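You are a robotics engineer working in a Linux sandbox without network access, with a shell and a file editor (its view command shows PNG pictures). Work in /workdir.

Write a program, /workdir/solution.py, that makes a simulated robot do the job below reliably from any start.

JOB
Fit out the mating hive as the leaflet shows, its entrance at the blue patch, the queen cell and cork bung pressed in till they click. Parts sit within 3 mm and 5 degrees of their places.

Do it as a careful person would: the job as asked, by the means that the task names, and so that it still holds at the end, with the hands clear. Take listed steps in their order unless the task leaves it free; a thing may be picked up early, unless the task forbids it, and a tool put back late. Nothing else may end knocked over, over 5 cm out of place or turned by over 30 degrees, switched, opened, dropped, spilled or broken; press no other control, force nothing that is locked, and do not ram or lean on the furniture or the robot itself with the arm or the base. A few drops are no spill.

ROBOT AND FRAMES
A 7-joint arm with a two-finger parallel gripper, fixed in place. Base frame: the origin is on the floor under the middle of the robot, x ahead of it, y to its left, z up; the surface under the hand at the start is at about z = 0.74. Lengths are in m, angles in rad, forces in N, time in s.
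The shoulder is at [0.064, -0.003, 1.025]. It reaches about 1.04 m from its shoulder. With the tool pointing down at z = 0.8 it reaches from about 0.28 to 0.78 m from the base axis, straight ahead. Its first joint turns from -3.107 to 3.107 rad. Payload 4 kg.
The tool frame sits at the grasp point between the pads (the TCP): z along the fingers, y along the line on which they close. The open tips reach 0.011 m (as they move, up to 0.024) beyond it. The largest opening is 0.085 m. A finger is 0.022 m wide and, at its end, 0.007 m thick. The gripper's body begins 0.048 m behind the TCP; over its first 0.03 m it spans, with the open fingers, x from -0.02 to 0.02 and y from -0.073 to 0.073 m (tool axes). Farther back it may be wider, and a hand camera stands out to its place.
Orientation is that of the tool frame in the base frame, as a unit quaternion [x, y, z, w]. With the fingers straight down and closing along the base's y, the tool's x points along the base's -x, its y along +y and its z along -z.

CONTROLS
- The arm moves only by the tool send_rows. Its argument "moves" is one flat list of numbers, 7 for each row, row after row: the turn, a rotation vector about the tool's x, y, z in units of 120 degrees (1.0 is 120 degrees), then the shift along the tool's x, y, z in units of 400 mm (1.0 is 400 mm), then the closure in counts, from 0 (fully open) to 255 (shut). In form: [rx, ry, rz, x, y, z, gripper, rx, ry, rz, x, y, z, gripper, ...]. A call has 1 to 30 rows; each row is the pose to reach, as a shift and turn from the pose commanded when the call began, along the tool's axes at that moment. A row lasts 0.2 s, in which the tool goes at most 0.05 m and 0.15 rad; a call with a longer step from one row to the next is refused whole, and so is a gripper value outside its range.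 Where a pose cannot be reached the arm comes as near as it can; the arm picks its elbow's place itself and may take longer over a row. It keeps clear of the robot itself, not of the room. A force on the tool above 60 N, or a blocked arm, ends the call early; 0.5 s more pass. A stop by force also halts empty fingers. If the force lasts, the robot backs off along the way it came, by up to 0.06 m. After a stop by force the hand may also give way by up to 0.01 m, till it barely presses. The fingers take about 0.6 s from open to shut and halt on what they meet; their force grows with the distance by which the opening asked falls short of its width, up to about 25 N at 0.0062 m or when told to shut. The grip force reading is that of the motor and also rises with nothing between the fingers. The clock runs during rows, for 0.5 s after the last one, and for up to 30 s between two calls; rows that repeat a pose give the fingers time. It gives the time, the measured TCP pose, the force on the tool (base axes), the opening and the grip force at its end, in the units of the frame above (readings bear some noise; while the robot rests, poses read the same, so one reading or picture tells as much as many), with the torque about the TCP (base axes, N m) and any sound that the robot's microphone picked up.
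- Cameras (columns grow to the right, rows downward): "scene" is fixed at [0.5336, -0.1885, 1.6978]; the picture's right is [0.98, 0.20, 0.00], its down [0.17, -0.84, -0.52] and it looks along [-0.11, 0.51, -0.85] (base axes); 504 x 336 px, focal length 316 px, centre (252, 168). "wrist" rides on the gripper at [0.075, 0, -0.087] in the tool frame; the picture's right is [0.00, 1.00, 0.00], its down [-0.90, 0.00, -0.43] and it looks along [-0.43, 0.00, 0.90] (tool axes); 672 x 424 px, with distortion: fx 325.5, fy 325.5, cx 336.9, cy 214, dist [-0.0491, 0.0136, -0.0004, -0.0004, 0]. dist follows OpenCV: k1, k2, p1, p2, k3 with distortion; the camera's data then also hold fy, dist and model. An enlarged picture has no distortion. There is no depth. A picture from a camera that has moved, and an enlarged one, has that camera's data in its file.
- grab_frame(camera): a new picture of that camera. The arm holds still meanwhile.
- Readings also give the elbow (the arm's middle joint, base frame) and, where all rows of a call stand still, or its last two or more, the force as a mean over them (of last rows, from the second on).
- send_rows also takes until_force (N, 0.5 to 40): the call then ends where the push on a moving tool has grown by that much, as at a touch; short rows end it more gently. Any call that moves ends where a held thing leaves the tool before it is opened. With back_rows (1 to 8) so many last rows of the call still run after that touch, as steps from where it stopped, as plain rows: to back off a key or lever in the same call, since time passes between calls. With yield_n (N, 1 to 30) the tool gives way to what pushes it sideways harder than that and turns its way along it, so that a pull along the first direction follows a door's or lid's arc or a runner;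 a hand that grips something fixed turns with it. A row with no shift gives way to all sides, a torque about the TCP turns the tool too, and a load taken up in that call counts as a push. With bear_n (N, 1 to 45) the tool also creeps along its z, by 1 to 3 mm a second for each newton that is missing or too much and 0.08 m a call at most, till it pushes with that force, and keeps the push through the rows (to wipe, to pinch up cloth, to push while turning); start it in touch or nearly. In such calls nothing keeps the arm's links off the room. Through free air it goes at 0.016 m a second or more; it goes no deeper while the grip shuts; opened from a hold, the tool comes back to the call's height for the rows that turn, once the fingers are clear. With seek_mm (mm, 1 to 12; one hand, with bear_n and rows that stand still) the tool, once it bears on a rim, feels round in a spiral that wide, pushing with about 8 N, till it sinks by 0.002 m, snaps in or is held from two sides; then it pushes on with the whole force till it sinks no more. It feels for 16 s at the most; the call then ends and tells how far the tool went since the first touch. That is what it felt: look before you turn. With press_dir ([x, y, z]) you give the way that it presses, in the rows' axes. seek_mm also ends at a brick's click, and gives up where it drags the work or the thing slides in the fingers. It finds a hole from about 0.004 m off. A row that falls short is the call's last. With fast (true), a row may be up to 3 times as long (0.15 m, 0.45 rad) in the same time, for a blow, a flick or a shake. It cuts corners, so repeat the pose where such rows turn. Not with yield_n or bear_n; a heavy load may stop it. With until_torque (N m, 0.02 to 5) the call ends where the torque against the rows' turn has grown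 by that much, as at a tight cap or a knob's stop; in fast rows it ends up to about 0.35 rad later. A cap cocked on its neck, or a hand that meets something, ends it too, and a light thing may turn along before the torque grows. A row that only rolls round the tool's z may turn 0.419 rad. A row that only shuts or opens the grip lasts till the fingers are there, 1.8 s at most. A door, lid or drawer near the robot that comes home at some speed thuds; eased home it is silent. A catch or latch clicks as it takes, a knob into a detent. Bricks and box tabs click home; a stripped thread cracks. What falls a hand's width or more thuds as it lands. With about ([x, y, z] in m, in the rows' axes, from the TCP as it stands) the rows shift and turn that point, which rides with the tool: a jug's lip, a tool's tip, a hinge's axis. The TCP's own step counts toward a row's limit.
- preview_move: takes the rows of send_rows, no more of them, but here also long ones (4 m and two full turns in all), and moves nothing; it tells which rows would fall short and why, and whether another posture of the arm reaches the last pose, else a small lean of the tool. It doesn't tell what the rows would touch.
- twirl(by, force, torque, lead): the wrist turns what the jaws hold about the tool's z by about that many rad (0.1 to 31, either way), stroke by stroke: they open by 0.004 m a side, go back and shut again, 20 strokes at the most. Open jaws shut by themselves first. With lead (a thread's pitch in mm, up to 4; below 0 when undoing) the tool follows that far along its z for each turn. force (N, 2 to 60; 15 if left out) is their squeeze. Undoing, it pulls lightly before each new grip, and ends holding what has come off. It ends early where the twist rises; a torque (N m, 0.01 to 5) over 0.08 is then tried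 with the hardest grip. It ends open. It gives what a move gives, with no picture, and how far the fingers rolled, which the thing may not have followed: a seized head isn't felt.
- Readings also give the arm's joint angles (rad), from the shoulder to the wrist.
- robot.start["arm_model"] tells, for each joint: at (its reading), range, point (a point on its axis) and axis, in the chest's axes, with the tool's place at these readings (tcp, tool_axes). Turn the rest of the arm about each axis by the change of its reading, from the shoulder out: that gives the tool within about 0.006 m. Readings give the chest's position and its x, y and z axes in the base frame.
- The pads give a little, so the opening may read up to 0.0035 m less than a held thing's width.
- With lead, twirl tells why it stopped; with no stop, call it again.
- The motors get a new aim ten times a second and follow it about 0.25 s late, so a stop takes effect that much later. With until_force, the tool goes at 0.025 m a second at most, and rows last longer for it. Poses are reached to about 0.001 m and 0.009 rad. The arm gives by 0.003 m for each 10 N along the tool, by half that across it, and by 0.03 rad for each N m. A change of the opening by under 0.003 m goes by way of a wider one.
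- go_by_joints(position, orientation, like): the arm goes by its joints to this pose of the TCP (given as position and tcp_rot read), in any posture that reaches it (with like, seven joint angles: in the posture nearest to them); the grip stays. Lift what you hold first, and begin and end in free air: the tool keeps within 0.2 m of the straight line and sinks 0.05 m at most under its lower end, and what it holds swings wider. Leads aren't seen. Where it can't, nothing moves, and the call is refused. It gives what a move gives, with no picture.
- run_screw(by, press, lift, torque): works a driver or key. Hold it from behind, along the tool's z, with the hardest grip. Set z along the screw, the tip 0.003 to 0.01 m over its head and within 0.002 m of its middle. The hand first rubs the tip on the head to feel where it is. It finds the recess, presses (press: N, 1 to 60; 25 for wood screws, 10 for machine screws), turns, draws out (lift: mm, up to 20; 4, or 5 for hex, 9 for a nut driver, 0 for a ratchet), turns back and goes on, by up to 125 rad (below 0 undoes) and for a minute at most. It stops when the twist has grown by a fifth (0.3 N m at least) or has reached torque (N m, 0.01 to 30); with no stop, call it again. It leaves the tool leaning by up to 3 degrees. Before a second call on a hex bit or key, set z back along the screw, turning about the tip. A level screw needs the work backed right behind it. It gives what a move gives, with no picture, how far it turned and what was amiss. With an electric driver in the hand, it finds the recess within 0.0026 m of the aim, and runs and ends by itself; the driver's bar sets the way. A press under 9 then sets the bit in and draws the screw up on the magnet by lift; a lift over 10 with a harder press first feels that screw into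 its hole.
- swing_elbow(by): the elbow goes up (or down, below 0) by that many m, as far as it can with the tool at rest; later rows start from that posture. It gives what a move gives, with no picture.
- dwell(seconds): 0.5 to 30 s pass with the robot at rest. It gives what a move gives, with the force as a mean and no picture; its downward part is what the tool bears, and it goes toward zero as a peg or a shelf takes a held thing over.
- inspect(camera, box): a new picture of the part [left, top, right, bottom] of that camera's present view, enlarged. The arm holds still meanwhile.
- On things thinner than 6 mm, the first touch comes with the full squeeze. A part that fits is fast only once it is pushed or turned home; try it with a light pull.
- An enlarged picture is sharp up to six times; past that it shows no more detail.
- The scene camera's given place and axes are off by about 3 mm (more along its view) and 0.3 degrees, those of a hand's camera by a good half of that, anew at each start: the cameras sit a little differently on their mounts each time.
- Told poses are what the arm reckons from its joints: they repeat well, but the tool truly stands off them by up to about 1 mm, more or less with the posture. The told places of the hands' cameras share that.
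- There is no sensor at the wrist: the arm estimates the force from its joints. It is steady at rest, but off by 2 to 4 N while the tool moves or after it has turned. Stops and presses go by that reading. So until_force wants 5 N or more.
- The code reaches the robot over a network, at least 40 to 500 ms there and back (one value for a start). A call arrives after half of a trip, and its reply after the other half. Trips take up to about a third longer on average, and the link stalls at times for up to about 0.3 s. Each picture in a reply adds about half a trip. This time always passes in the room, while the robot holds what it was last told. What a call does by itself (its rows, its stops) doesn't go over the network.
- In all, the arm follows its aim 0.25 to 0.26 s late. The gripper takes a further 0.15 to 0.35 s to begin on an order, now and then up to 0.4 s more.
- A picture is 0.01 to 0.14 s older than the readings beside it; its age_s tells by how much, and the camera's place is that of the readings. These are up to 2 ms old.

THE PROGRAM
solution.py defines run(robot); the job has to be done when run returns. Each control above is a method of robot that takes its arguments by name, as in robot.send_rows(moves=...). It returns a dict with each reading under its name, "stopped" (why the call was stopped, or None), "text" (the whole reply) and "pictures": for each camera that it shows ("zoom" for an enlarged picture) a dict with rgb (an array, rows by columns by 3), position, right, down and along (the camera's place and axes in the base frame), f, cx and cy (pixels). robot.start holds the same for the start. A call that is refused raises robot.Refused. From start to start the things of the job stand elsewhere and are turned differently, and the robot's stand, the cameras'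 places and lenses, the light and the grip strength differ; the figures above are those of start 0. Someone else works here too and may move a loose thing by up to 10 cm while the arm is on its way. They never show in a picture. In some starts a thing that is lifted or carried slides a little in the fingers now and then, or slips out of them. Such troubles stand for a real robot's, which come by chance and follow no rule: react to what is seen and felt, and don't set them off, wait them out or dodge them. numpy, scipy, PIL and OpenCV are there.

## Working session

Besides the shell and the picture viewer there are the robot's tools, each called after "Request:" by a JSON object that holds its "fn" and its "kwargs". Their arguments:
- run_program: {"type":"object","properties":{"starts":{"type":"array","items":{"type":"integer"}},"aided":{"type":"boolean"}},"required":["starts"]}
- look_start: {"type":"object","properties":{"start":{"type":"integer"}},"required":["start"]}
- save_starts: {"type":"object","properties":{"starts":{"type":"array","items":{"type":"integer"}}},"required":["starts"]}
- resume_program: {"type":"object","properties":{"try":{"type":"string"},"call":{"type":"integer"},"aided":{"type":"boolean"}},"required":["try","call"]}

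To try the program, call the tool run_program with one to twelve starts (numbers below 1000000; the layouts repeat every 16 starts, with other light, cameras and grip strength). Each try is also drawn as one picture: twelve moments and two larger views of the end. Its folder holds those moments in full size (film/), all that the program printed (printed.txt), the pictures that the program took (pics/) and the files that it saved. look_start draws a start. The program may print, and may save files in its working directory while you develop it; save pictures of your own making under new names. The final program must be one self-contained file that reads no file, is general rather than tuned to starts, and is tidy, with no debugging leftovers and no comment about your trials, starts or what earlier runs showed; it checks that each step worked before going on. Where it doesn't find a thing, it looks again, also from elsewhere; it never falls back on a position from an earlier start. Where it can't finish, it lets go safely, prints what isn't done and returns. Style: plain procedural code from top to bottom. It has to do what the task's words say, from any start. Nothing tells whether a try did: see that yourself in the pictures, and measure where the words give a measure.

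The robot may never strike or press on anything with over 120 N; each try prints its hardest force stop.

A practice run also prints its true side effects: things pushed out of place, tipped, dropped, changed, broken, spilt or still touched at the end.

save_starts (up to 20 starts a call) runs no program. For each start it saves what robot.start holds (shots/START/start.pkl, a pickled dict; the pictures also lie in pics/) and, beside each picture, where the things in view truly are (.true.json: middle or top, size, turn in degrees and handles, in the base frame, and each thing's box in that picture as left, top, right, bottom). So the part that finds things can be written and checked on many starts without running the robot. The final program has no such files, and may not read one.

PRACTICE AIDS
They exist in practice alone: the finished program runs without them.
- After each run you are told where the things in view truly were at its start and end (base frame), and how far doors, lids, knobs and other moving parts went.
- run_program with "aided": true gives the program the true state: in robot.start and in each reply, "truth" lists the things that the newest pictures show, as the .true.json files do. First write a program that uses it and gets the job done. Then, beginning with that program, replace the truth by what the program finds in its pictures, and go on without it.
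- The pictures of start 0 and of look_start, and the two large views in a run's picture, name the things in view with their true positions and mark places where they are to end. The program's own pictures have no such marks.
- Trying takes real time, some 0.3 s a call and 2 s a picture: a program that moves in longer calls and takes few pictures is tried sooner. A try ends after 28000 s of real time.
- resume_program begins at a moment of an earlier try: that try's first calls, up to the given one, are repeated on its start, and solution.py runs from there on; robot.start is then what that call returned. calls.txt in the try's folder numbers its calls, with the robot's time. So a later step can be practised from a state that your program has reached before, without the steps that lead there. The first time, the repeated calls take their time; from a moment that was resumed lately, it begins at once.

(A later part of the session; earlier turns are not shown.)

```bash
cd /workdir; ls dev tmp; wc -l dev/*.py; cat dev/mk.sh; cat dev/p1.py
```

```text
dev:
e1.py
e2.py
e3.py
e4.py
e5.py
e6.py
e7.py
hooks.py
lib0.py
meas.py
mk.sh
off.py
p1.py
p2.py
p3.py
p4.py
p5.py
p6.py

tmp:
a.png
all.png
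b.png
bodypar.pkl
bundle.py
cal.pkl
cal2.pkl
cal3.pkl
floorpar.pkl
lay.pkl
lay.py
m.py
mont.py
plan.py
pm.py
show.py
srch.py
t.py
t2.py
   18 dev/e1.py
   34 dev/e2.py
   36 dev/e3.py
   32 dev/e4.py
   33 dev/e5.py
   32 dev/e6.py
   39 dev/e7.py
   44 dev/hooks.py
   45 dev/lib0.py
  105 dev/meas.py
   88 dev/off.py
  379 dev/p1.py
  182 dev/p2.py
  184 dev/p3.py
  229 dev/p4.py
  187 dev/p5.py
   93 dev/p6.py
 1760 total
#!/bin/bash
cd /workdir; cat dev/p[0-9].py "$@" dev/hooks.py > solution.py; python3 -c "import solution"
"""Fit out the mating hive as its leaflet shows.

Every part has a small model (solids and edges).  The models are searched for
and fitted in the hand camera's pictures: on the table before a part is picked
up, in the fingers before it is put in, and in the hive afterwards.

Lengths are in mm and angles in degrees.  A pose is a 4 x 4 matrix.  A part's
own frame lies in the middle of its foot.  The hive's frame lies on the floor
board under the middle of the body, x toward the feeder, -y toward the entrance.
"""
import cv2
import numpy as np
from scipy.ndimage import gaussian_filter1d
from scipy.optimize import least_squares
from scipy.spatial import ConvexHull
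from scipy.spatial.transform import Rotation

# What is known about the robot and the things while the program runs.
state = {}


# ---------------------------------------------------------------- poses

def shift(x=0.0, y=0.0, z=0.0):
    pose = np.eye(4)
    pose[:3, 3] = x, y, z
    return pose


def turn(x=0.0, y=0.0, z=0.0):
    pose = np.eye(4)
    pose[:3, :3] = cv2.Rodrigues(np.radians([x, y, z]).astype(float))[0]
    return pose


def inverse(pose):
    return np.linalg.inv(pose)


def apply(pose, points):
    return np.asarray(points, float) @ pose[:3, :3].T + pose[:3, 3]


def rotation_of(pose):
    return Rotation.from_matrix(pose[:3, :3]).as_rotvec(degrees=True)


def length(vectors):
    return np.linalg.norm(vectors, axis=-1)


def unit(vectors):
    return np.asarray(vectors, float) / (length(vectors)[..., None] + 1e-12)


def heading(vector):
    return float(np.degrees(np.arctan2(vector[1], vector[0])))


def angle_between(a, b):
    return float(np.degrees(np.arccos(np.clip(unit(a) @ unit(b), -1, 1))))


def wrap(angle):
    return (angle + 180.0) % 360.0 - 180.0


def sin(angle):
    return np.sin(np.radians(angle))


def cos(angle):
    return np.cos(np.radians(angle))


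def blend(a, b, share):
    pose = a @ turn(*(rotation_of(inverse(a) @ b) * share))
    pose[:3, 3] += (b[:3, 3] - a[:3, 3]) * share
    return pose


UP = np.array([0.0, 0.0, 1.0])
DOWN = turn(x=180)
TABLE = 740.0
FLOOR_HEIGHT = 30.0


# ---------------------------------------------------------------- shapes

def rectangle(x0, x1, y0, y1, z):
    return np.array([(x0, y0, z), (x1, y0, z), (x1, y1, z), (x0, y1, z)], float)


def centred(half_x, half_y, z, x=0.0, y=0.0):
    return rectangle(x - half_x, x + half_x, y - half_y, y + half_y, z)


def circle(radius, z, x=0.0, count=32):
    angles = np.linspace(0, 360, count, endpoint=False)
    return np.stack([x + radius * cos(angles), radius * sin(angles), np.full(count, z)], 1)


def outline(*rings):
    return [(a, b) for ring in rings for a, b in zip(ring, np.roll(ring, -1, 0))]


def cage(low, high):
    return outline(low, high) + list(zip(low, high))


def solid(*rings):
    """A convex solid: its corners and the planes of its faces."""
    corners = np.concatenate(rings)
    planes = np.unique(ConvexHull(corners).equations.round(5), axis=0)
    return {"corners": corners, "planes": planes}


def depth_in(piece, points):
    """How deep the points lie in a solid; below 0 outside it."""
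    return -(points @ piece["planes"][:, :3].T + piece["planes"][:, 3]).max(1)


def box(x0, x1, y0, y1, z0, z1):
    return solid(rectangle(x0, x1, y0, y1, z0), rectangle(x0, x1, y0, y1, z1))


def drum(radius, z0, z1):
    return solid(circle(radius, z0, count=16), circle(radius, z1, count=16))


def dotted(edges, spacing):
    """Points along edges, with the edges' directions."""
    points, ways = [np.zeros((0, 3))], [np.zeros((0, 3))]
    for a, b in np.array(edges, float).reshape(-1, 2, 3):
        count = max(1, int(length(b - a) / spacing))
        points.append(a + (b - a) * (np.arange(count)[:, None] + 0.5) / count)
        ways.append(np.tile(unit(b - a), (count, 1)))
    return np.concatenate(points), np.concatenate(ways)


def model(solids, edges=(), spacing=2.5, barrels=(), details=()):
    """Barrels (radius, z0, z1) are round sides, whose outline depends on the eye.  Details show only from near."""
    corners = np.concatenate([piece["corners"] for piece in solids])
    low, high = corners.min(0), corners.max(0)
    filling = np.random.default_rng(0).uniform(low, high, (1500, 3))
    inside = np.any([depth_in(piece, filling) > 0 for piece in solids], 0)
    return {"solids": solids, "dots": dotted(edges, spacing), "near dots": dotted([*edges, *details], spacing),
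            "spacing": spacing, "barrels": barrels, "corners": corners, "low": low, "high": high,
            "middle": (low + high) / 2, "size": length(high - low), "filling": filling[inside][:200]}


def floor_model():
    cleats = [box(x - 4, x + 4, -40, 40, 0, 10) for x in (-135, 135)]
    cleats += [box(x - 18, x + 18, y - 4, y + 4, 0, 10) for x in (-102, 102) for y in (-73, 73)]
    edges = outline(rectangle(-141, 141, -113, 79, 0), rectangle(-75, 5, -111, -86, 0), centred(51, 36, 0, x=-35))
    board = [box(-141, 141, -113, 79, -30, -6), box(-141, -86, -113, 79, -9, 0), box(16, 141, -113, 79, -9, 0),
             box(-141, 141, -113, -36, -9, 0), box(-141, 141, 36, 79, -9, 0)]
    return model(board + cleats, edges)


def grille_model():
    slots = [centred(1.85, 4.2, 4, x=0.4 + 5.95 * (i - 7.5), y=10.1 * (j - 2.5))
             for i in range(16) for j in range(6)]
    return model([box(-50, 50, -35, 35, 0, 4), box(-20, 20, -4, 4, 3, 17)],
                 outline(centred(50, 35, 4), centred(20, 4, 17)), spacing=2.5, details=outline(*slots[::5]))


def body_model():
    solids = [box(-130, -119, -68, 68, 0, 100), box(119, 130, -68, 68, 0, 100)]
    edges = cage(centred(130, 68, 0), centred(130, 68, 100)) + outline(centred(119, 62, 100))
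    spacers = [(x - 6.8, x + 6.8) for x in (-82.5, -49.5, -16.5, 16.5)] + [(-119, -108.7), (42.7, 54.5), (61, 119)]
    for side in (-1, 1):
        solids += [box(-130, 130, 62 * side, 68 * side, 0, 100), box(-130, 130, 56 * side, 68 * side, 0, 88)]
        edges += [((-119, 56 * side, z), (119, 56 * side, z)) for z in (0, 88)]
        for x0, x1 in spacers:
            solids.append(box(x0, x1, 56 * side, 63 * side, 87, 97))
            edges += outline(rectangle(x0, x1, 56 * side, 62 * side, 96.5))[0:2]
            edges += [((x0, 56 * side, 96.5), (x0, 62 * side, 96.5))]
            edges += [((x, 56 * side, 88), (x, 56 * side, 96.5)) for x in (x0, x1)]
        for x0 in (51, 60.5):
            solids.append(box(x0, x0 + 4, 51 * side, 57 * side, 0, 86))
            edges += [((x, 51 * side, 0), (x, 51 * side, 83)) for x in (x0, x0 + 4)]
        solids.append(box(-35 + 22.7 * side, -35 + 28 * side, -78, -67, 0, 25))
        solids.append(box(-35 + 17 * side, -35 + 28 * side, -78, -75, 0, 25))
        edges += outline(rectangle(-35 + 17 * side, -35 + 28 * side, -78, -75, 25))
        edges += [((119 * side, -56, 0), (119 * side, 56, 0))]
    return model(solids, edges, spacing=2.8)


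def slab_model(half_x, half_y, height, bevel, spacing):
    """An upright block with bevels round its top and its foot."""
    foot, top = centred(half_x - bevel, half_y - bevel, 0), centred(half_x - bevel, half_y - bevel, height)
    low, high = centred(half_x, half_y, bevel), centred(half_x, half_y, height - bevel)
    return model([solid(foot, low, high, top)], cage(low, high), spacing, details=outline(top))


def tub_model():
    solids = [box(-25, 25, -53, 53, 0, 3)]
    for side in (-1, 1):
        solids += [box(22 * side, 25 * side, -53, 53, 0, 92), box(-25, 25, 50 * side, 53 * side, 0, 92)]
    return model(solids, cage(centred(25, 53, 0), centred(25, 53, 92)) + cage(centred(22, 50, 3), centred(22, 50, 92)))


def frame_model():
    edges = cage(centred(9, 61, 70), centred(9, 61, 80)) + cage(centred(6, 50, 0), centred(6, 50, 70))
    edges += [((x, y, 6), (x, y, 70)) for x in (-6, 6) for y in (-42, 42)]
    return model([box(-9, 9, -61, 61, 70, 80), box(-6, 6, -50, 50, 0, 72)], edges, spacing=2.0)


def crown_model():
    edges = outline(centred(135, 73, 12), centred(10, 30, 26, x=10), circle(7.35, 12, x=-49.5), circle(13.2, 12, x=91))
    return model([box(-135, 135, -73, 73, 0, 12), box(0, 20, -30, 30, 10, 26)], edges)


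def roof_model():
    edges = cage(centred(143, 81, 0), centred(143, 81, 42)) + outline(centred(60, 10, 58))
    return model([box(-143, 143, -81, 81, 0, 42), box(-60, 60, -10, 10, 40, 58)], edges)


def bung_model():
    return model([drum(17, 6, 19), drum(16, 8, 20), drum(12.5, 0, 8)],
                 outline(circle(17, 19), circle(17, 6), circle(11.5, 0)),
                 spacing=1.5, barrels=[(17, 6, 19)], details=outline(circle(16, 20)))


def cell_model():
    edges = outline(circle(12, 37), circle(12, 24), circle(7, 18, count=16),
                    circle(5, 16, count=16), circle(3, 0, count=12))
    return model([drum(12, 24, 37), drum(11, 26, 38), drum(7, 18, 28), drum(5, 5, 20), drum(3, 0, 7)], edges,
                 spacing=1.1, barrels=[(12, 24, 37), (7, 18, 24), (5, 5, 16)], details=outline(circle(11, 38)))


def leaflet_model():
    low, high = rectangle(-210, 210, -96.5, 96.5, 0), rectangle(-210, 210, 37, 40, 265)
    return model([solid(low, high)], outline(np.array([low[0], low[1], high[1], high[0]])), spacing=8)


def block_model():
    """The block that is meant to hold the queen cell."""
    return model([box(-16, 16, -16, 16, 0, 27)], outline(centred(16, 16, 27), centred(7.5, 7.5, 27)), spacing=2.0)


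def pads_model():
    """The pads of the wide open fingers, in the tool's frame."""
    edges = []
    for side in (-1, 1):
        edges += [((x, y * side, -26), (x, y * side, 6)) for x, y in ((11, 44.19), (11, 49.31), (-11, 42.64))]
        edges += [((-x, 42.64 * side, z), (x, 42.64 * side, z)) for x, z in ((6, 11), (10, -26.5))]
        edges += [((11, 44.5 * side, -26.5), (11, 49 * side, -26.5))]
    return model([box(-11, 11, 42.64 * side, 49.31 * side, -26.5, 11) for side in (-1, 1)], edges, spacing=1.0)


MODELS = {"floor": floor_model(), "grille": grille_model(), "body": body_model(),
          "gate": slab_model(22, 3, 52, 1, 1.0), "excluder": slab_model(2, 54.5, 96, 0.7, 2.0),
          "tub": tub_model(), "fondant": slab_model(18, 45, 80, 2.7, 2.0), "frame": frame_model(),
          "crown": crown_model(), "bung": bung_model(), "cell": cell_model(), "roof": roof_model(),
          "leaflet": leaflet_model(), "block": block_model(), "pads": pads_model(),
          "rack": model([box(-25, 25, -68, 68, -8, 0), box(-11, 11, -58, 58, -2, 20)]),
          "stand": model([box(-27, 27, -8, 8, -5, 19)]),
          "robot": model([drum(62, 0, 400), box(-200, 130, -160, 160, -50, 10)])}


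# How the frames and the excluder stand in their rack.
RACK = {**{f"frame {k + 1}": shift(40 * k - 80) for k in range(5)}, "excluder": shift(124.7) @ turn(y=3)}
MODELS["combs"] = model([solid(apply(pose, piece["corners"])) for name, pose in RACK.items()
                         for piece in MODELS[name.split()[0]]["solids"]],
                        outline(*(centred(9, 61, 80, x=40 * k - 80) for k in range(5)), centred(2, 54.5, 96, x=129.7)))

# Ranges of hue, saturation and brightness.
COLOURS = {"floor": ((16, 33), (0.36, 0.8), (0.2, 1)), "grille": ((0, 360), (0, 0.4), (0, 0.36)),
           "body": ((29, 56), (0.42, 1), (0.15, 1)), "gate": ((200, 240), (0.28, 1), (0.15, 1)),
           "excluder": ((10, 34), (0.42, 1), (0.15, 1)), "tub": ((0, 360), (0, 0.27), (0.33, 1)),
           "fondant": ((-50, 34), (0, 0.47), (0.45, 1)), "frame": ((27, 54), (0.17, 0.9), (0.2, 1)),
           "crown": ((27, 53), (0.17, 0.66), (0.25, 1)), "bung": ((24, 43), (0.3, 0.73), (0.22, 1)),
           "cell": ((75, 155), (0.33, 1), (0.08, 1)), "roof": ((72, 158), (0.18, 0.6), (0.15, 1)),
           "combs": ((20, 54), (0.17, 0.9), (0.2, 1)), "leaflet": ((0, 360), (0, 0.3), (0.36, 1)), "block": ((12, 34), (0.4, 1), (0.08, 1))}


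def kind_of(name):
    return name.split()[0]


def model_of(name):
    return MODELS[kind_of(name)]


def corners_of(name, pose):
    return apply(pose, model_of(name)["corners"])


def middle_of(name, pose):
    return apply(pose, model_of(name)["middle"])


def resting(name, attitude, height):
    """The pose in which a thing with that attitude rests at a height, with its middle over the origin."""
    x, y, _ = middle_of(name, attitude)
    return shift(-x, -y, height - corners_of(name, attitude)[:, 2].min()) @ attitude


def tip_reach(opening):
    """How far the finger tips stand beyond the TCP."""
    return -32.6 + np.sqrt(57.15 ** 2 - (opening / 2 - 4.9) ** 2)


def hand_model(opening):
    """The gripper with camera and wrist in the tool's frame; 'skin' are points on it."""
    opening = int(round(opening))
    hands = state.setdefault("hands", {})
    if opening not in hands:
        pad, tip = opening / 2, tip_reach(opening)
        swing = 33 - np.degrees(np.arcsin((pad - 5.2) / 57.3))
        knuckle, knuckle_z = 30.6 + 31.8 * cos(swing), -83.5 + 31.8 * sin(swing)
        pieces = [(circle(30, -62, count=12) * (0.7, 1.3, 1), circle(40, -85, count=12), 12),
                  (centred(20, 20, -48), centred(20, 38, -70), 10),
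                  (circle(40, -85, count=12), circle(48, -150, count=12), 20),
                  (circle(48, -150, count=12), circle(55, -350, count=12), 30),
                  (rectangle(58, 94, -22, 22, -78), rectangle(58, 106, -22, 22, -120), 12),
                  (rectangle(40, 76, -47, 47, -125), rectangle(40, 76, -47, 47, -170), 20),
                  (rectangle(-60, -35, -25, 25, -87), rectangle(-60, -35, -25, 25, -135), 14)]
        for side in (-1, 1):
            for half, (a0, a1, za), (b0, b1, zb), spacing in (
                    (11, (pad, pad + 7, tip), (pad, pad + 7, tip - 38), 3),
                    (7, (pad + 6, pad + 11.5, tip - 6), (pad + 6, pad + 14, tip - 11), 3),
                    (7, (pad + 6, pad + 14, tip - 11), (pad + 6, pad + 15, tip - 38), 5),
                    (14, (pad + 2, pad + 16, tip - 36), (pad + 2, pad + 33, tip - 56), 7),
                    (19.5, (pad + 2, pad + 14, tip - 39), (7, 19, -77), 7),
                    (14, (pad + 18, pad + 32, tip - 50), (knuckle - 7, knuckle + 6.5, knuckle_z + 2), 7),
                    (14, (35, knuckle + 6.5, knuckle_z + 2), (35, knuckle + 5, knuckle_z - 7), 9)):
                pieces.append((rectangle(-half, half, a0 * side, a1 * side, za),
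                               rectangle(-half, half, b0 * side, b1 * side, zb), spacing))
        hands[opening] = model([solid(a, b) for a, b, _ in pieces])
        hands[opening]["fingers"] = model(hands[opening]["solids"][7:])
        hands[opening]["skin"] = np.concatenate(
            [hands[opening]["corners"]] + [dotted(cage(a, b), spacing)[0] for a, b, spacing in pieces])
    return hands[opening]


def skin_of(name):
    """Points on the box round a part."""
    (x0, y0, z0), (x1, y1, z1) = model_of(name)["low"], model_of(name)["high"]
    low, high = rectangle(x0, x1, y0, y1, z0), rectangle(x0, x1, y0, y1, z1)
    ribs = [((x, y0, z0), (x, y1, z0)) for x in np.arange(x0, x1, 25)]
    return np.concatenate([low, high, dotted(cage(low, high) + ribs, 10)[0]])


def clearance(points, skip=(), enough=25.0):
    """The least distance from the points to the known things, up to enough."""
    least = enough
    for name, pose in state["places"].items():
        if name in skip:
            continue
        shape = model_of(name)
        local = apply(inverse(pose), points)
        local = local[((local > shape["low"] - least) & (local < shape["high"] + least)).all(1)]
        for piece in shape["solids"] if len(local) else ():
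            least = min(least, -depth_in(piece, local).max())
    return least


def hidden(eye, points, screens):
    """Which points lie behind one of the screens, given as (model, pose, growth)."""
    behind = np.zeros(len(points), bool)
    for shape, pose, growth in screens:
        back = inverse(pose)
        local, origin = apply(back, points), apply(back, eye)
        ways = origin - local + 1e-9
        near, far = (shape["low"] - 2 - local) / ways, (shape["high"] + 2 - local) / ways
        chosen = np.flatnonzero(np.maximum(np.minimum(near, far).max(1), 0) < np.maximum(near, far).min(1))
        for piece in shape["solids"] if len(chosen) else ():
            normals, offsets = piece["planes"][:, :3], piece["planes"][:, 3] - growth
            rate = ways[chosen] @ normals.T + 1e-12
            crossing = -(local[chosen] @ normals.T + offsets) / rate
            enters = np.where(rate < 0, crossing, 0).max(1).clip(0)
            leaves = np.where(rate > 0, crossing, 1).min(1).clip(None, 1)
            behind[chosen[enters < leaves]] = True
    return behind
```

```bash
cd /workdir; cat dev/p2.py dev/p3.py
```

```text
# ---------------------------------------------------------------- pictures

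MOUNT = shift(75, 0, -87) @ turn(y=-25.5) @ turn(z=90)


def view_of(picture):
    """A picture without distortion, with the pose that its camera is told to have."""
    rgb, focal = np.ascontiguousarray(picture["rgb"]), picture["f"]
    centre = np.array([picture["cx"], picture["cy"]]) - 0.5
    if picture.get("dist") is not None:
        lens = np.array([[focal, 0, centre[0]], [0, focal, centre[1]], [0, 0, 1]])
        rgb = cv2.undistort(rgb, lens, np.array(picture["dist"], float))
    told = shift(*(np.array(picture["position"]) * 1000))
    told[:3, :3] = Rotation.from_matrix(np.array([picture["right"], picture["down"], picture["along"]]).T).as_matrix()
    smooth = cv2.GaussianBlur(rgb.astype(np.float32), (0, 0), 0.8)
    return {"rgb": smooth, "focal": focal, "centre": centre, "size": np.array(rgb.shape[1::-1]),
            "camera": told, "screens": []}


def project(view, points):
    local = apply(inverse(view["camera"]), points)
    depth = np.maximum(local[..., 2], 1.0)
    return local[..., :2] / depth[..., None] * view["focal"] + view["centre"], depth


def in_frame(view, pixels, border=4):
    return ((pixels > border) & (pixels < view["size"] - 1 - border)).all(-1)


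def sample(image, pixels):
    pixels = pixels.astype(np.float32)
    return cv2.remap(image, pixels[..., 0], pixels[..., 1], cv2.INTER_LINEAR, borderMode=cv2.BORDER_REPLICATE)


def snap(points=None, margin=12.0):
    """A picture from the hand, enlarged round the given points."""
    lens = dict(state["lens"], camera=state["tool"] @ state["mount"])
    size, half, middle = lens["size"], lens["size"] / 2, lens["size"] / 2
    if points is not None:
        pixels, depth = project(lens, points)
        spare = (margin * lens["focal"] / depth)[:, None]
        low, high = (pixels - spare).min(0).clip(0, size), (pixels + spare).max(0).clip(0, size)
        half = size / 2 * np.clip(((high - low) / size).max(), 0.22, 1.0)
        middle = np.clip((low + high) / 2, half, size - half)
    corners = [int(round(value)) for value in (*(middle - half), *(middle + half))]
    take_readings(state["robot"].dwell(seconds=0.5))
    view = view_of(state["robot"].inspect(camera="wrist", box=corners)["pictures"]["zoom"])
    state["tool"][:3, :3] = (view["camera"] @ inverse(MOUNT))[:3, :3]
    view["tool"] = state["tool"]
    view["camera"] = view["tool"] @ state["mount"]
    view["screens"] = [(hand_model(state["opening"])["fingers"], view["tool"], 1.0)]
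    return view


def screens_for(name):
    return [(model_of(other), pose, -0.4) for other, pose in state["places"].items() if other != name]


def visible_dots(name, pose, view, screens):
    """The points on a thing's edges that the view shows, and the edges' directions."""
    shape, eye = model_of(name), view["camera"][:3, 3]
    local_eye = apply(inverse(pose), eye)
    points, ways = shape["near dots" if view["focal"] > 2 * length(local_eye - shape["middle"]) else "dots"]
    for radius, z0, z1 in shape["barrels"]:
        if length(local_eye[:2]) > 2 * radius:
            spread = np.degrees(np.arccos(radius / length(local_eye[:2])))
            sides = [[(radius * cos(a), radius * sin(a), z) for z in (z0, z1)]
                     for a in (heading(local_eye) - spread, heading(local_eye) + spread)]
            more = dotted(sides, shape["spacing"])
            points, ways = np.concatenate([points, more[0]]), np.concatenate([ways, more[1]])
    points, ways = apply(pose, points), ways @ pose[:3, :3].T
    keep = in_frame(view, project(view, points)[0]) & (length(np.cross(ways, unit(points - eye))) > 0.1)
    points, ways = points[keep], ways[keep]
    keep = ~hidden(eye, points, [(shape, pose, -0.4)] + view["screens"] + screens)
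    return points[keep], ways[keep]


def edge_profiles(view, points, ways, pivot, spread, reach):
    """Look for edges across each model edge, and tell how the pose moves it."""
    pixels, depth = project(view, points)
    step = project(view, points + 0.1 * ways)[0] - pixels
    along = unit(step)
    across = along[:, ::-1] * (1, -1)
    rays = (pixels - view["centre"]) / view["focal"]
    pull = np.c_[across, -(across * rays).sum(1)] * (view["focal"] / depth)[:, None] @ view["camera"][:3, :3].T
    twist = np.cross(points - pivot[:3, 3], pull) * np.pi / 180
    slopes = np.c_[pull @ pivot[:3, :3], twist @ pivot[:3, :3]] * spread
    half = int(np.clip(reach * np.percentile(length(slopes), 90) + 6, 6, 90))
    offsets = np.arange(-half - 2, half + 3, dtype=float)
    lines = pixels[:, None] + across[:, None] * offsets[None, :, None]
    strip = sum(sample(view["rgb"], lines + along[:, None] * k) for k in (-3, -1.5, 0, 1.5, 3)) / 5
    rise = length(strip[:, 2:] - strip[:, :-2])
    left, here, right = rise[:, :-2], rise[:, 1:-1], rise[:, 2:]
    faint = 2.0 + 0.02 * strip[:, 2:-2].mean(2) + 1.2 * np.median(rise)
    strength = here ** 2 / (here ** 2 + faint ** 2) * ((here > left) & (here >= right)) * in_frame(view, lines[:, 2:-2], 2)
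    exact = offsets[2:-2] + (0.5 * (left - right) / np.minimum(left - 2 * here + right, -1e-6)).clip(-0.5, 0.5)
    return {"slopes": slopes, "strength": strength, "exact": exact, "half": half,
            "scale": np.median(length(pull)), "share": (length(step) * 10 / length(pull)).clip(0.3, 1)}


def pull_to_edges(profiles, moves, home, blurs, trust):
    """Let trial moves of a pose slide to the nearest edges; gives moves, scores and the best one's firmness."""
    for blur in blurs:
        tables = []
        for found in profiles:
            sigma = max(0.7, blur * found["scale"])
            weight = gaussian_filter1d(found["strength"], sigma, axis=1, mode="constant")
            target = gaussian_filter1d(found["strength"] * found["exact"], sigma, axis=1, mode="constant")
            tables.append((sigma, weight * sigma * 2.507, target / (weight + 1e-9)))
        for _ in range(3):
            firmness = np.tile(np.eye(6), (len(moves), 1, 1))
            drift = np.tile(home, (len(moves), 1))
            matched = np.zeros(len(moves))
            for found, (sigma, weight, target) in zip(profiles, tables):
                slopes, rows = found["slopes"], np.arange(len(found["slopes"]))
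                columns = np.rint(moves @ slopes.T + found["half"]).astype(int).clip(0, 2 * found["half"])
                near = weight[rows, columns]
                matched += near.clip(0, 1) @ found["share"]
                near = near / (near + 0.3) * found["share"] * trust / sigma ** 2
                firmness += (near @ (slopes[:, :, None] * slopes[:, None]).reshape(-1, 36)).reshape(-1, 6, 6)
                drift += (near * target[rows, columns]) @ slopes
            moves = np.linalg.solve(firmness, drift[..., None])[..., 0]
    best = np.argmax(matched * trust * 3 - 0.5 * ((moves - home) ** 2).sum(1))
    return moves[best], matched[best] / sum(found["share"].sum() for found in profiles), firmness[best]


def fit(name, pose, views, spread, pivot=None, screens=None):
    """Fit a thing's edges to the views.

    spread is how far the pose may be off: along and about the axes of the pivot.
    Gives the pose, the share of its edges that were found, and its firmness.
    """
    spread = np.maximum(np.array(spread, float), 1e-3)
    shape = model_of(name)
    pivot = shift(*apply(pose, shape["middle"])) if pivot is None else pivot
    screens = screens_for(name) if screens is None else screens
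    trust = shape["spacing"] / 20
    widest = max(spread[:3].max(), np.radians(spread[3:].max()) * shape["size"] / 2)
    starts = np.random.default_rng(0).normal(size=(80, 6)) * np.linspace(0, 1.6, 80)[:, None] ** 0.5
    total, support, firmness = np.zeros(6), 0.0, np.eye(6)
    for moves, reach, first_blur in ((starts, 3.0, 0.3 * widest), (0.15 * starts[::4], 0.6, 0.05 * widest),
                                     (starts[:1], 0.1, 0.0)):
        dots = [(view, *visible_dots(name, pose, view, screens)) for view in views]
        profiles = [edge_profiles(*seen, pivot, spread, reach) for seen in dots if len(seen[1]) > 5]
        if not profiles:
            return pose, 0.0, firmness
        blurs = [first_blur * 0.6 ** k for k in range(8) if first_blur * 0.6 ** k > 0.3] + [0.25]
        move, support, firmness = pull_to_edges(profiles, moves, -total, blurs, trust)
        total = total + move
        moved = pivot @ shift(*(move * spread)[:3]) @ turn(*(move * spread)[3:])
        pose, pivot = moved @ inverse(pivot) @ pose, moved
    return pose, support, firmness / np.outer(spread, spread)


def solve_mount(views, hive):
    """The camera's true place on the hand and the hive's pose, from views of the pads and the floor board."""
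    on_hand = [dict(view, camera=MOUNT, screens=[]) for view in views]
    pose, _, firmness = fit("pads", np.eye(4), on_hand, (2, 2, 3, 0.4, 0.4, 0.4), screens=[])
    sightings = [("pads", np.eye(4), inverse(MOUNT) @ pose, np.linalg.inv(firmness))]
    for view in views:
        pose, support, firmness = fit("floor", hive, [view], (5, 5, 5, 1, 1, 1))
        if support > 0.5:
            doubt = np.linalg.inv(firmness) + np.diag([0.25, 0.25, 0.3, 0.15, 0.15, 0.05]) ** 2
            sightings.append(("floor", view["tool"], inverse(view["camera"]) @ pose, doubt))

    def poses(values):
        return MOUNT @ shift(*values[:3]) @ turn(*values[3:6]), shift(*values[6:9]) @ turn(z=values[9])

    def misfit(values):
        mount, floor = poses(values)
        errors = [values[:6] / (2, 2, 3, 0.15, 0.15, 0.15)]
        for name, tool, seen, doubt in sightings:
            middle = shift(*MODELS[name]["middle"])
            found, wanted = tool @ mount @ seen @ middle, floor @ middle if name == "floor" else middle
            error = np.r_[found[:3, 3] - wanted[:3, 3], rotation_of(found @ inverse(wanted))]
            errors.append(np.linalg.solve(np.linalg.cholesky(doubt), error))
        return np.concatenate(errors)

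    first = np.r_[np.zeros(6), hive[:3, 3], heading(hive[:3, 0])]
    return poses(least_squares(misfit, first, loss="soft_l1", f_scale=2).x)


# ---------------------------------------------------------------- moving the arm

SHOULDER = np.array([60.0, 0.0, 1025.0])
UPPER_ARM, FOREARM, HAND = 421.0, 314.5, 309.5


def take_readings(reply):
    tool = shift(*(np.array(reply["position"]) * 1000))
    tool[:3, :3] = Rotation.from_quat(reply["tcp_rot"]).as_matrix()
    state.update(tool=tool, opening=reply["opening"] * 1000, joints=reply["joint angles"],
                 force=np.array(reply["wrist_force"]), reply=reply)


def posture(pose):
    """Joint angles for a pose with the elbow up, or None out of reach."""
    wrist = pose[:3, 3] - HAND * pose[:3, 2] - SHOULDER
    span = length(wrist)
    if not 250 < span < 726 or length(wrist[:2]) < 150:
        return None
    rise = 90 - angle_between(wrist, UP)
    shoulder = 90 - rise - np.degrees(np.arccos((UPPER_ARM ** 2 + span ** 2 - FOREARM ** 2) / (2 * UPPER_ARM * span)))
    elbow = np.degrees(np.arccos((span ** 2 - UPPER_ARM ** 2 - FOREARM ** 2) / (2 * UPPER_ARM * FOREARM)))
    local = turn(y=-shoulder - elbow) @ turn(z=-heading(wrist)) @ pose
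    bend = angle_between(local[:3, 2], UP)
    if bend > 113:
        return None
    return np.array([heading(wrist), shoulder, 0, elbow, -heading(local[:3, 2]), bend,
                     wrap(heading(pose[:3, 0]) - heading(wrist))])


def polar(pose):
    """A pose as bearing, radius, height, roll, and lean across and along the radius."""
    spoke = pose[:3, 3] - SHOULDER
    local = turn(z=-heading(spoke)) @ pose
    lean = unit(np.cross(-UP, local[:3, 2])) * angle_between(-UP, local[:3, 2])
    roll = heading((turn(*-lean) @ local)[:3, 0])
    return np.array([heading(spoke), length(spoke[:2]), pose[2, 3], roll, lean[0], lean[1]])


def from_polar(values):
    bearing, radius, height, roll, lean_x, lean_y = values
    return (shift(*SHOULDER[:2]) @ turn(z=bearing) @ shift(radius, 0, height)
            @ turn(lean_x, lean_y) @ turn(z=roll) @ DOWN)


def send(poses, **options):
    """Send the tool through the poses.  Gives why it stopped early, or None."""
    for first in range(0, len(poses), 30):
        batch, moves = poses[first:first + 30], []
        for pose in batch:
            step = inverse(state["aim"]) @ pose
            moves += [*(rotation_of(step) / 120), *(step[:3, 3] / 400), state["closure"]]
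        take_readings(state["robot"].send_rows(moves=[float(value) for value in moves], **options))
        if state["reply"]["stopped"]:
            line = [blend(a, b, share) for a, b in zip([state["aim"]] + batch, batch) for share in np.linspace(0, 1, 60)]
            nearest = min(line, key=lambda pose: pose_gap(pose, state["tool"]))
            state["aim"] = nearest if pose_gap(nearest, state["tool"]) < 3 else state["tool"]
            return state["reply"]["stopped"]
        state["aim"] = batch[-1]
    return None


def pose_gap(a, b):
    """How far apart two poses are; a degree counts as 2 mm."""
    return float(np.hypot(length(a[:3, 3] - b[:3, 3]), 2 * length(rotation_of(inverse(a) @ b))))


def paced(path, stride):
    """Rows along a path that start and end gently."""
    cost = np.cumsum([0] + [max(length(a[:3, 3] - b[:3, 3]) / stride, length(rotation_of(inverse(a) @ b)) / 7.5, 1e-6)
                            for a, b in zip(path, path[1:])])
    count = 1
    while True:
        speeds = np.minimum(np.minimum(np.arange(count) + 1, count - np.arange(count)) / 3, 1)
        if speeds.sum() >= cost[-1]:
            break
        count += 1
    marks = np.interp(np.cumsum(speeds) / speeds.sum() * cost[-1], cost, np.arange(len(path)))
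    legs = np.minimum(marks.astype(int), len(path) - 2)
    return [blend(path[leg], path[leg + 1], mark - leg) for leg, mark in zip(legs, marks)]


def move(pose, stride=25.0, rest=0, **options):
    """Go straight to a pose."""
    return send(paced([state["aim"], pose], stride) + [pose] * rest, **options)


def feel(pose, force=7.0, stride=4.0):
    """Go slowly toward a pose till something pushes back."""
    count = int(np.ceil(pose_gap(state["aim"], pose) / stride + 1e-6))
    return send([blend(state["aim"], pose, (k + 1) / count) for k in range(count)], until_force=force)


def grip(opening):
    state["closure"] = float(np.clip(255 * (1 - opening / 85), 0, 255))
    send([state["aim"]] * 2)


def moving_skin():
    """Points on the hand and on what it holds, in the tool's frame."""
    skin = hand_model(max(state["opening"], 85 * (1 - state["closure"] / 255)))["skin"][::3]
    if state["held"]:
        name, in_hand = state["held"]
        skin = np.concatenate([skin, apply(in_hand, skin_of(name))])
    return skin


def route(goal):
    """A free path to the goal: up, round the robot, and down."""
    start, end, skin = polar(state["aim"]), polar(goal), moving_skin()
    roll = np.degrees(state["joints"][6])
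    start[3] = roll + wrap(start[3] - roll)
    if abs(start[3] + wrap(end[3] - start[3])) < 195:
        end[3] = start[3] + wrap(end[3] - start[3])
    for margin in (15, 8, 3):
        for lift in (0, 20, 45, 70, 100, 140, 190, 250):
            for radius in (900, 600, 500, 420):
                corners = np.array([start, start, start, end, end, end])
                corners[1:5, 2] = max(start[2], end[2]) + lift
                corners[2:4, 1] = corners[2:4, 1].clip(None, radius)
                for k in (1, 4):
                    while posture(from_polar(corners[k])) is None and corners[k, 2] > corners[0 if k == 1 else 5, 2]:
                        corners[k, 2] -= 10
                path, free = [state["aim"]], True
                for leg, (a, b) in enumerate(zip(corners, corners[1:])):
                    count = int(np.ceil((np.abs(b - a) / (2.5, 20, 20, 6, 5, 5)).max()))
                    for k in range(count if free else 0):
                        path.append(from_polar(a + (b - a) * (k + 1) / count))
                        if leg in (1, 2, 3) and (posture(path[-1]) is None
                                                 or clearance(apply(path[-1], skin), enough=margin) < margin):
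                            free = False
                            break
                if free:
                    return path + [goal]
    return None


def go_by_joints(pose):
    """Let the arm find a fresh posture with the elbow up."""
    like = np.radians(posture(pose)).clip(-2.9, 2.9)
    try:
        take_readings(state["robot"].go_by_joints(
            position=(pose[:3, 3] / 1000).tolist(), like=like.tolist(),
            orientation=Rotation.from_matrix(pose[:3, :3]).as_quat().tolist()))
    except state["robot"].Refused:
        return False
    state["aim"] = state["tool"] if state["reply"]["stopped"] else pose
    return not state["reply"]["stopped"]


def travel(goal, opening=None):
    """Go to a pose through free air, and tell whether the tool got there."""
    if opening is not None:
        state["closure"] = 255 * (1 - opening / 85)
    for _ in range(3):
        path = [state["aim"], goal] if pose_gap(state["aim"], goal) < 12 else route(goal)
        if path is None:
            return False
        if send(paced(path, 30.0 if state["held"] else 45.0) + [goal] * 2):
            return False
        if pose_gap(state["tool"], goal) < 2.5:
            return True
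        state["aim"] = state["tool"]
    return False


def viewpoint(target, distance, direction=UP, aim=10.0):
    """A tool pose from which the camera sees the target from about the given direction."""
    inward = unit(np.r_[SHOULDER[:2] - target[:2], 0])
    roll_now, choices = polar(state["aim"])[3], []
    for slant in (0, 0.15, -0.15, 0.3, -0.3, 0.5, 0.8):
        ray = -unit(unit(direction) + slant * inward)
        lean = turn(*(unit(np.cross(-UP, ray)) * angle_between(-UP, ray)))
        for roll in range(-165, 166, 15):
            camera = shift(*(target - distance * ray)) @ lean @ turn(z=heading(-inward) + roll - 90) @ DOWN @ turn(x=-aim)
            pose = camera @ inverse(state["mount"])
            if posture(pose) is not None:
                choices.append((200 * abs(slant) + 0.1 * abs(roll - roll_now) + angle_between(pose[:3, 2], -UP), pose))
    for _, pose in sorted(choices, key=lambda choice: choice[0]):
        if clearance(apply(pose, hand_model(85)["skin"][::3])) > 20:
            return pose
    return None
```

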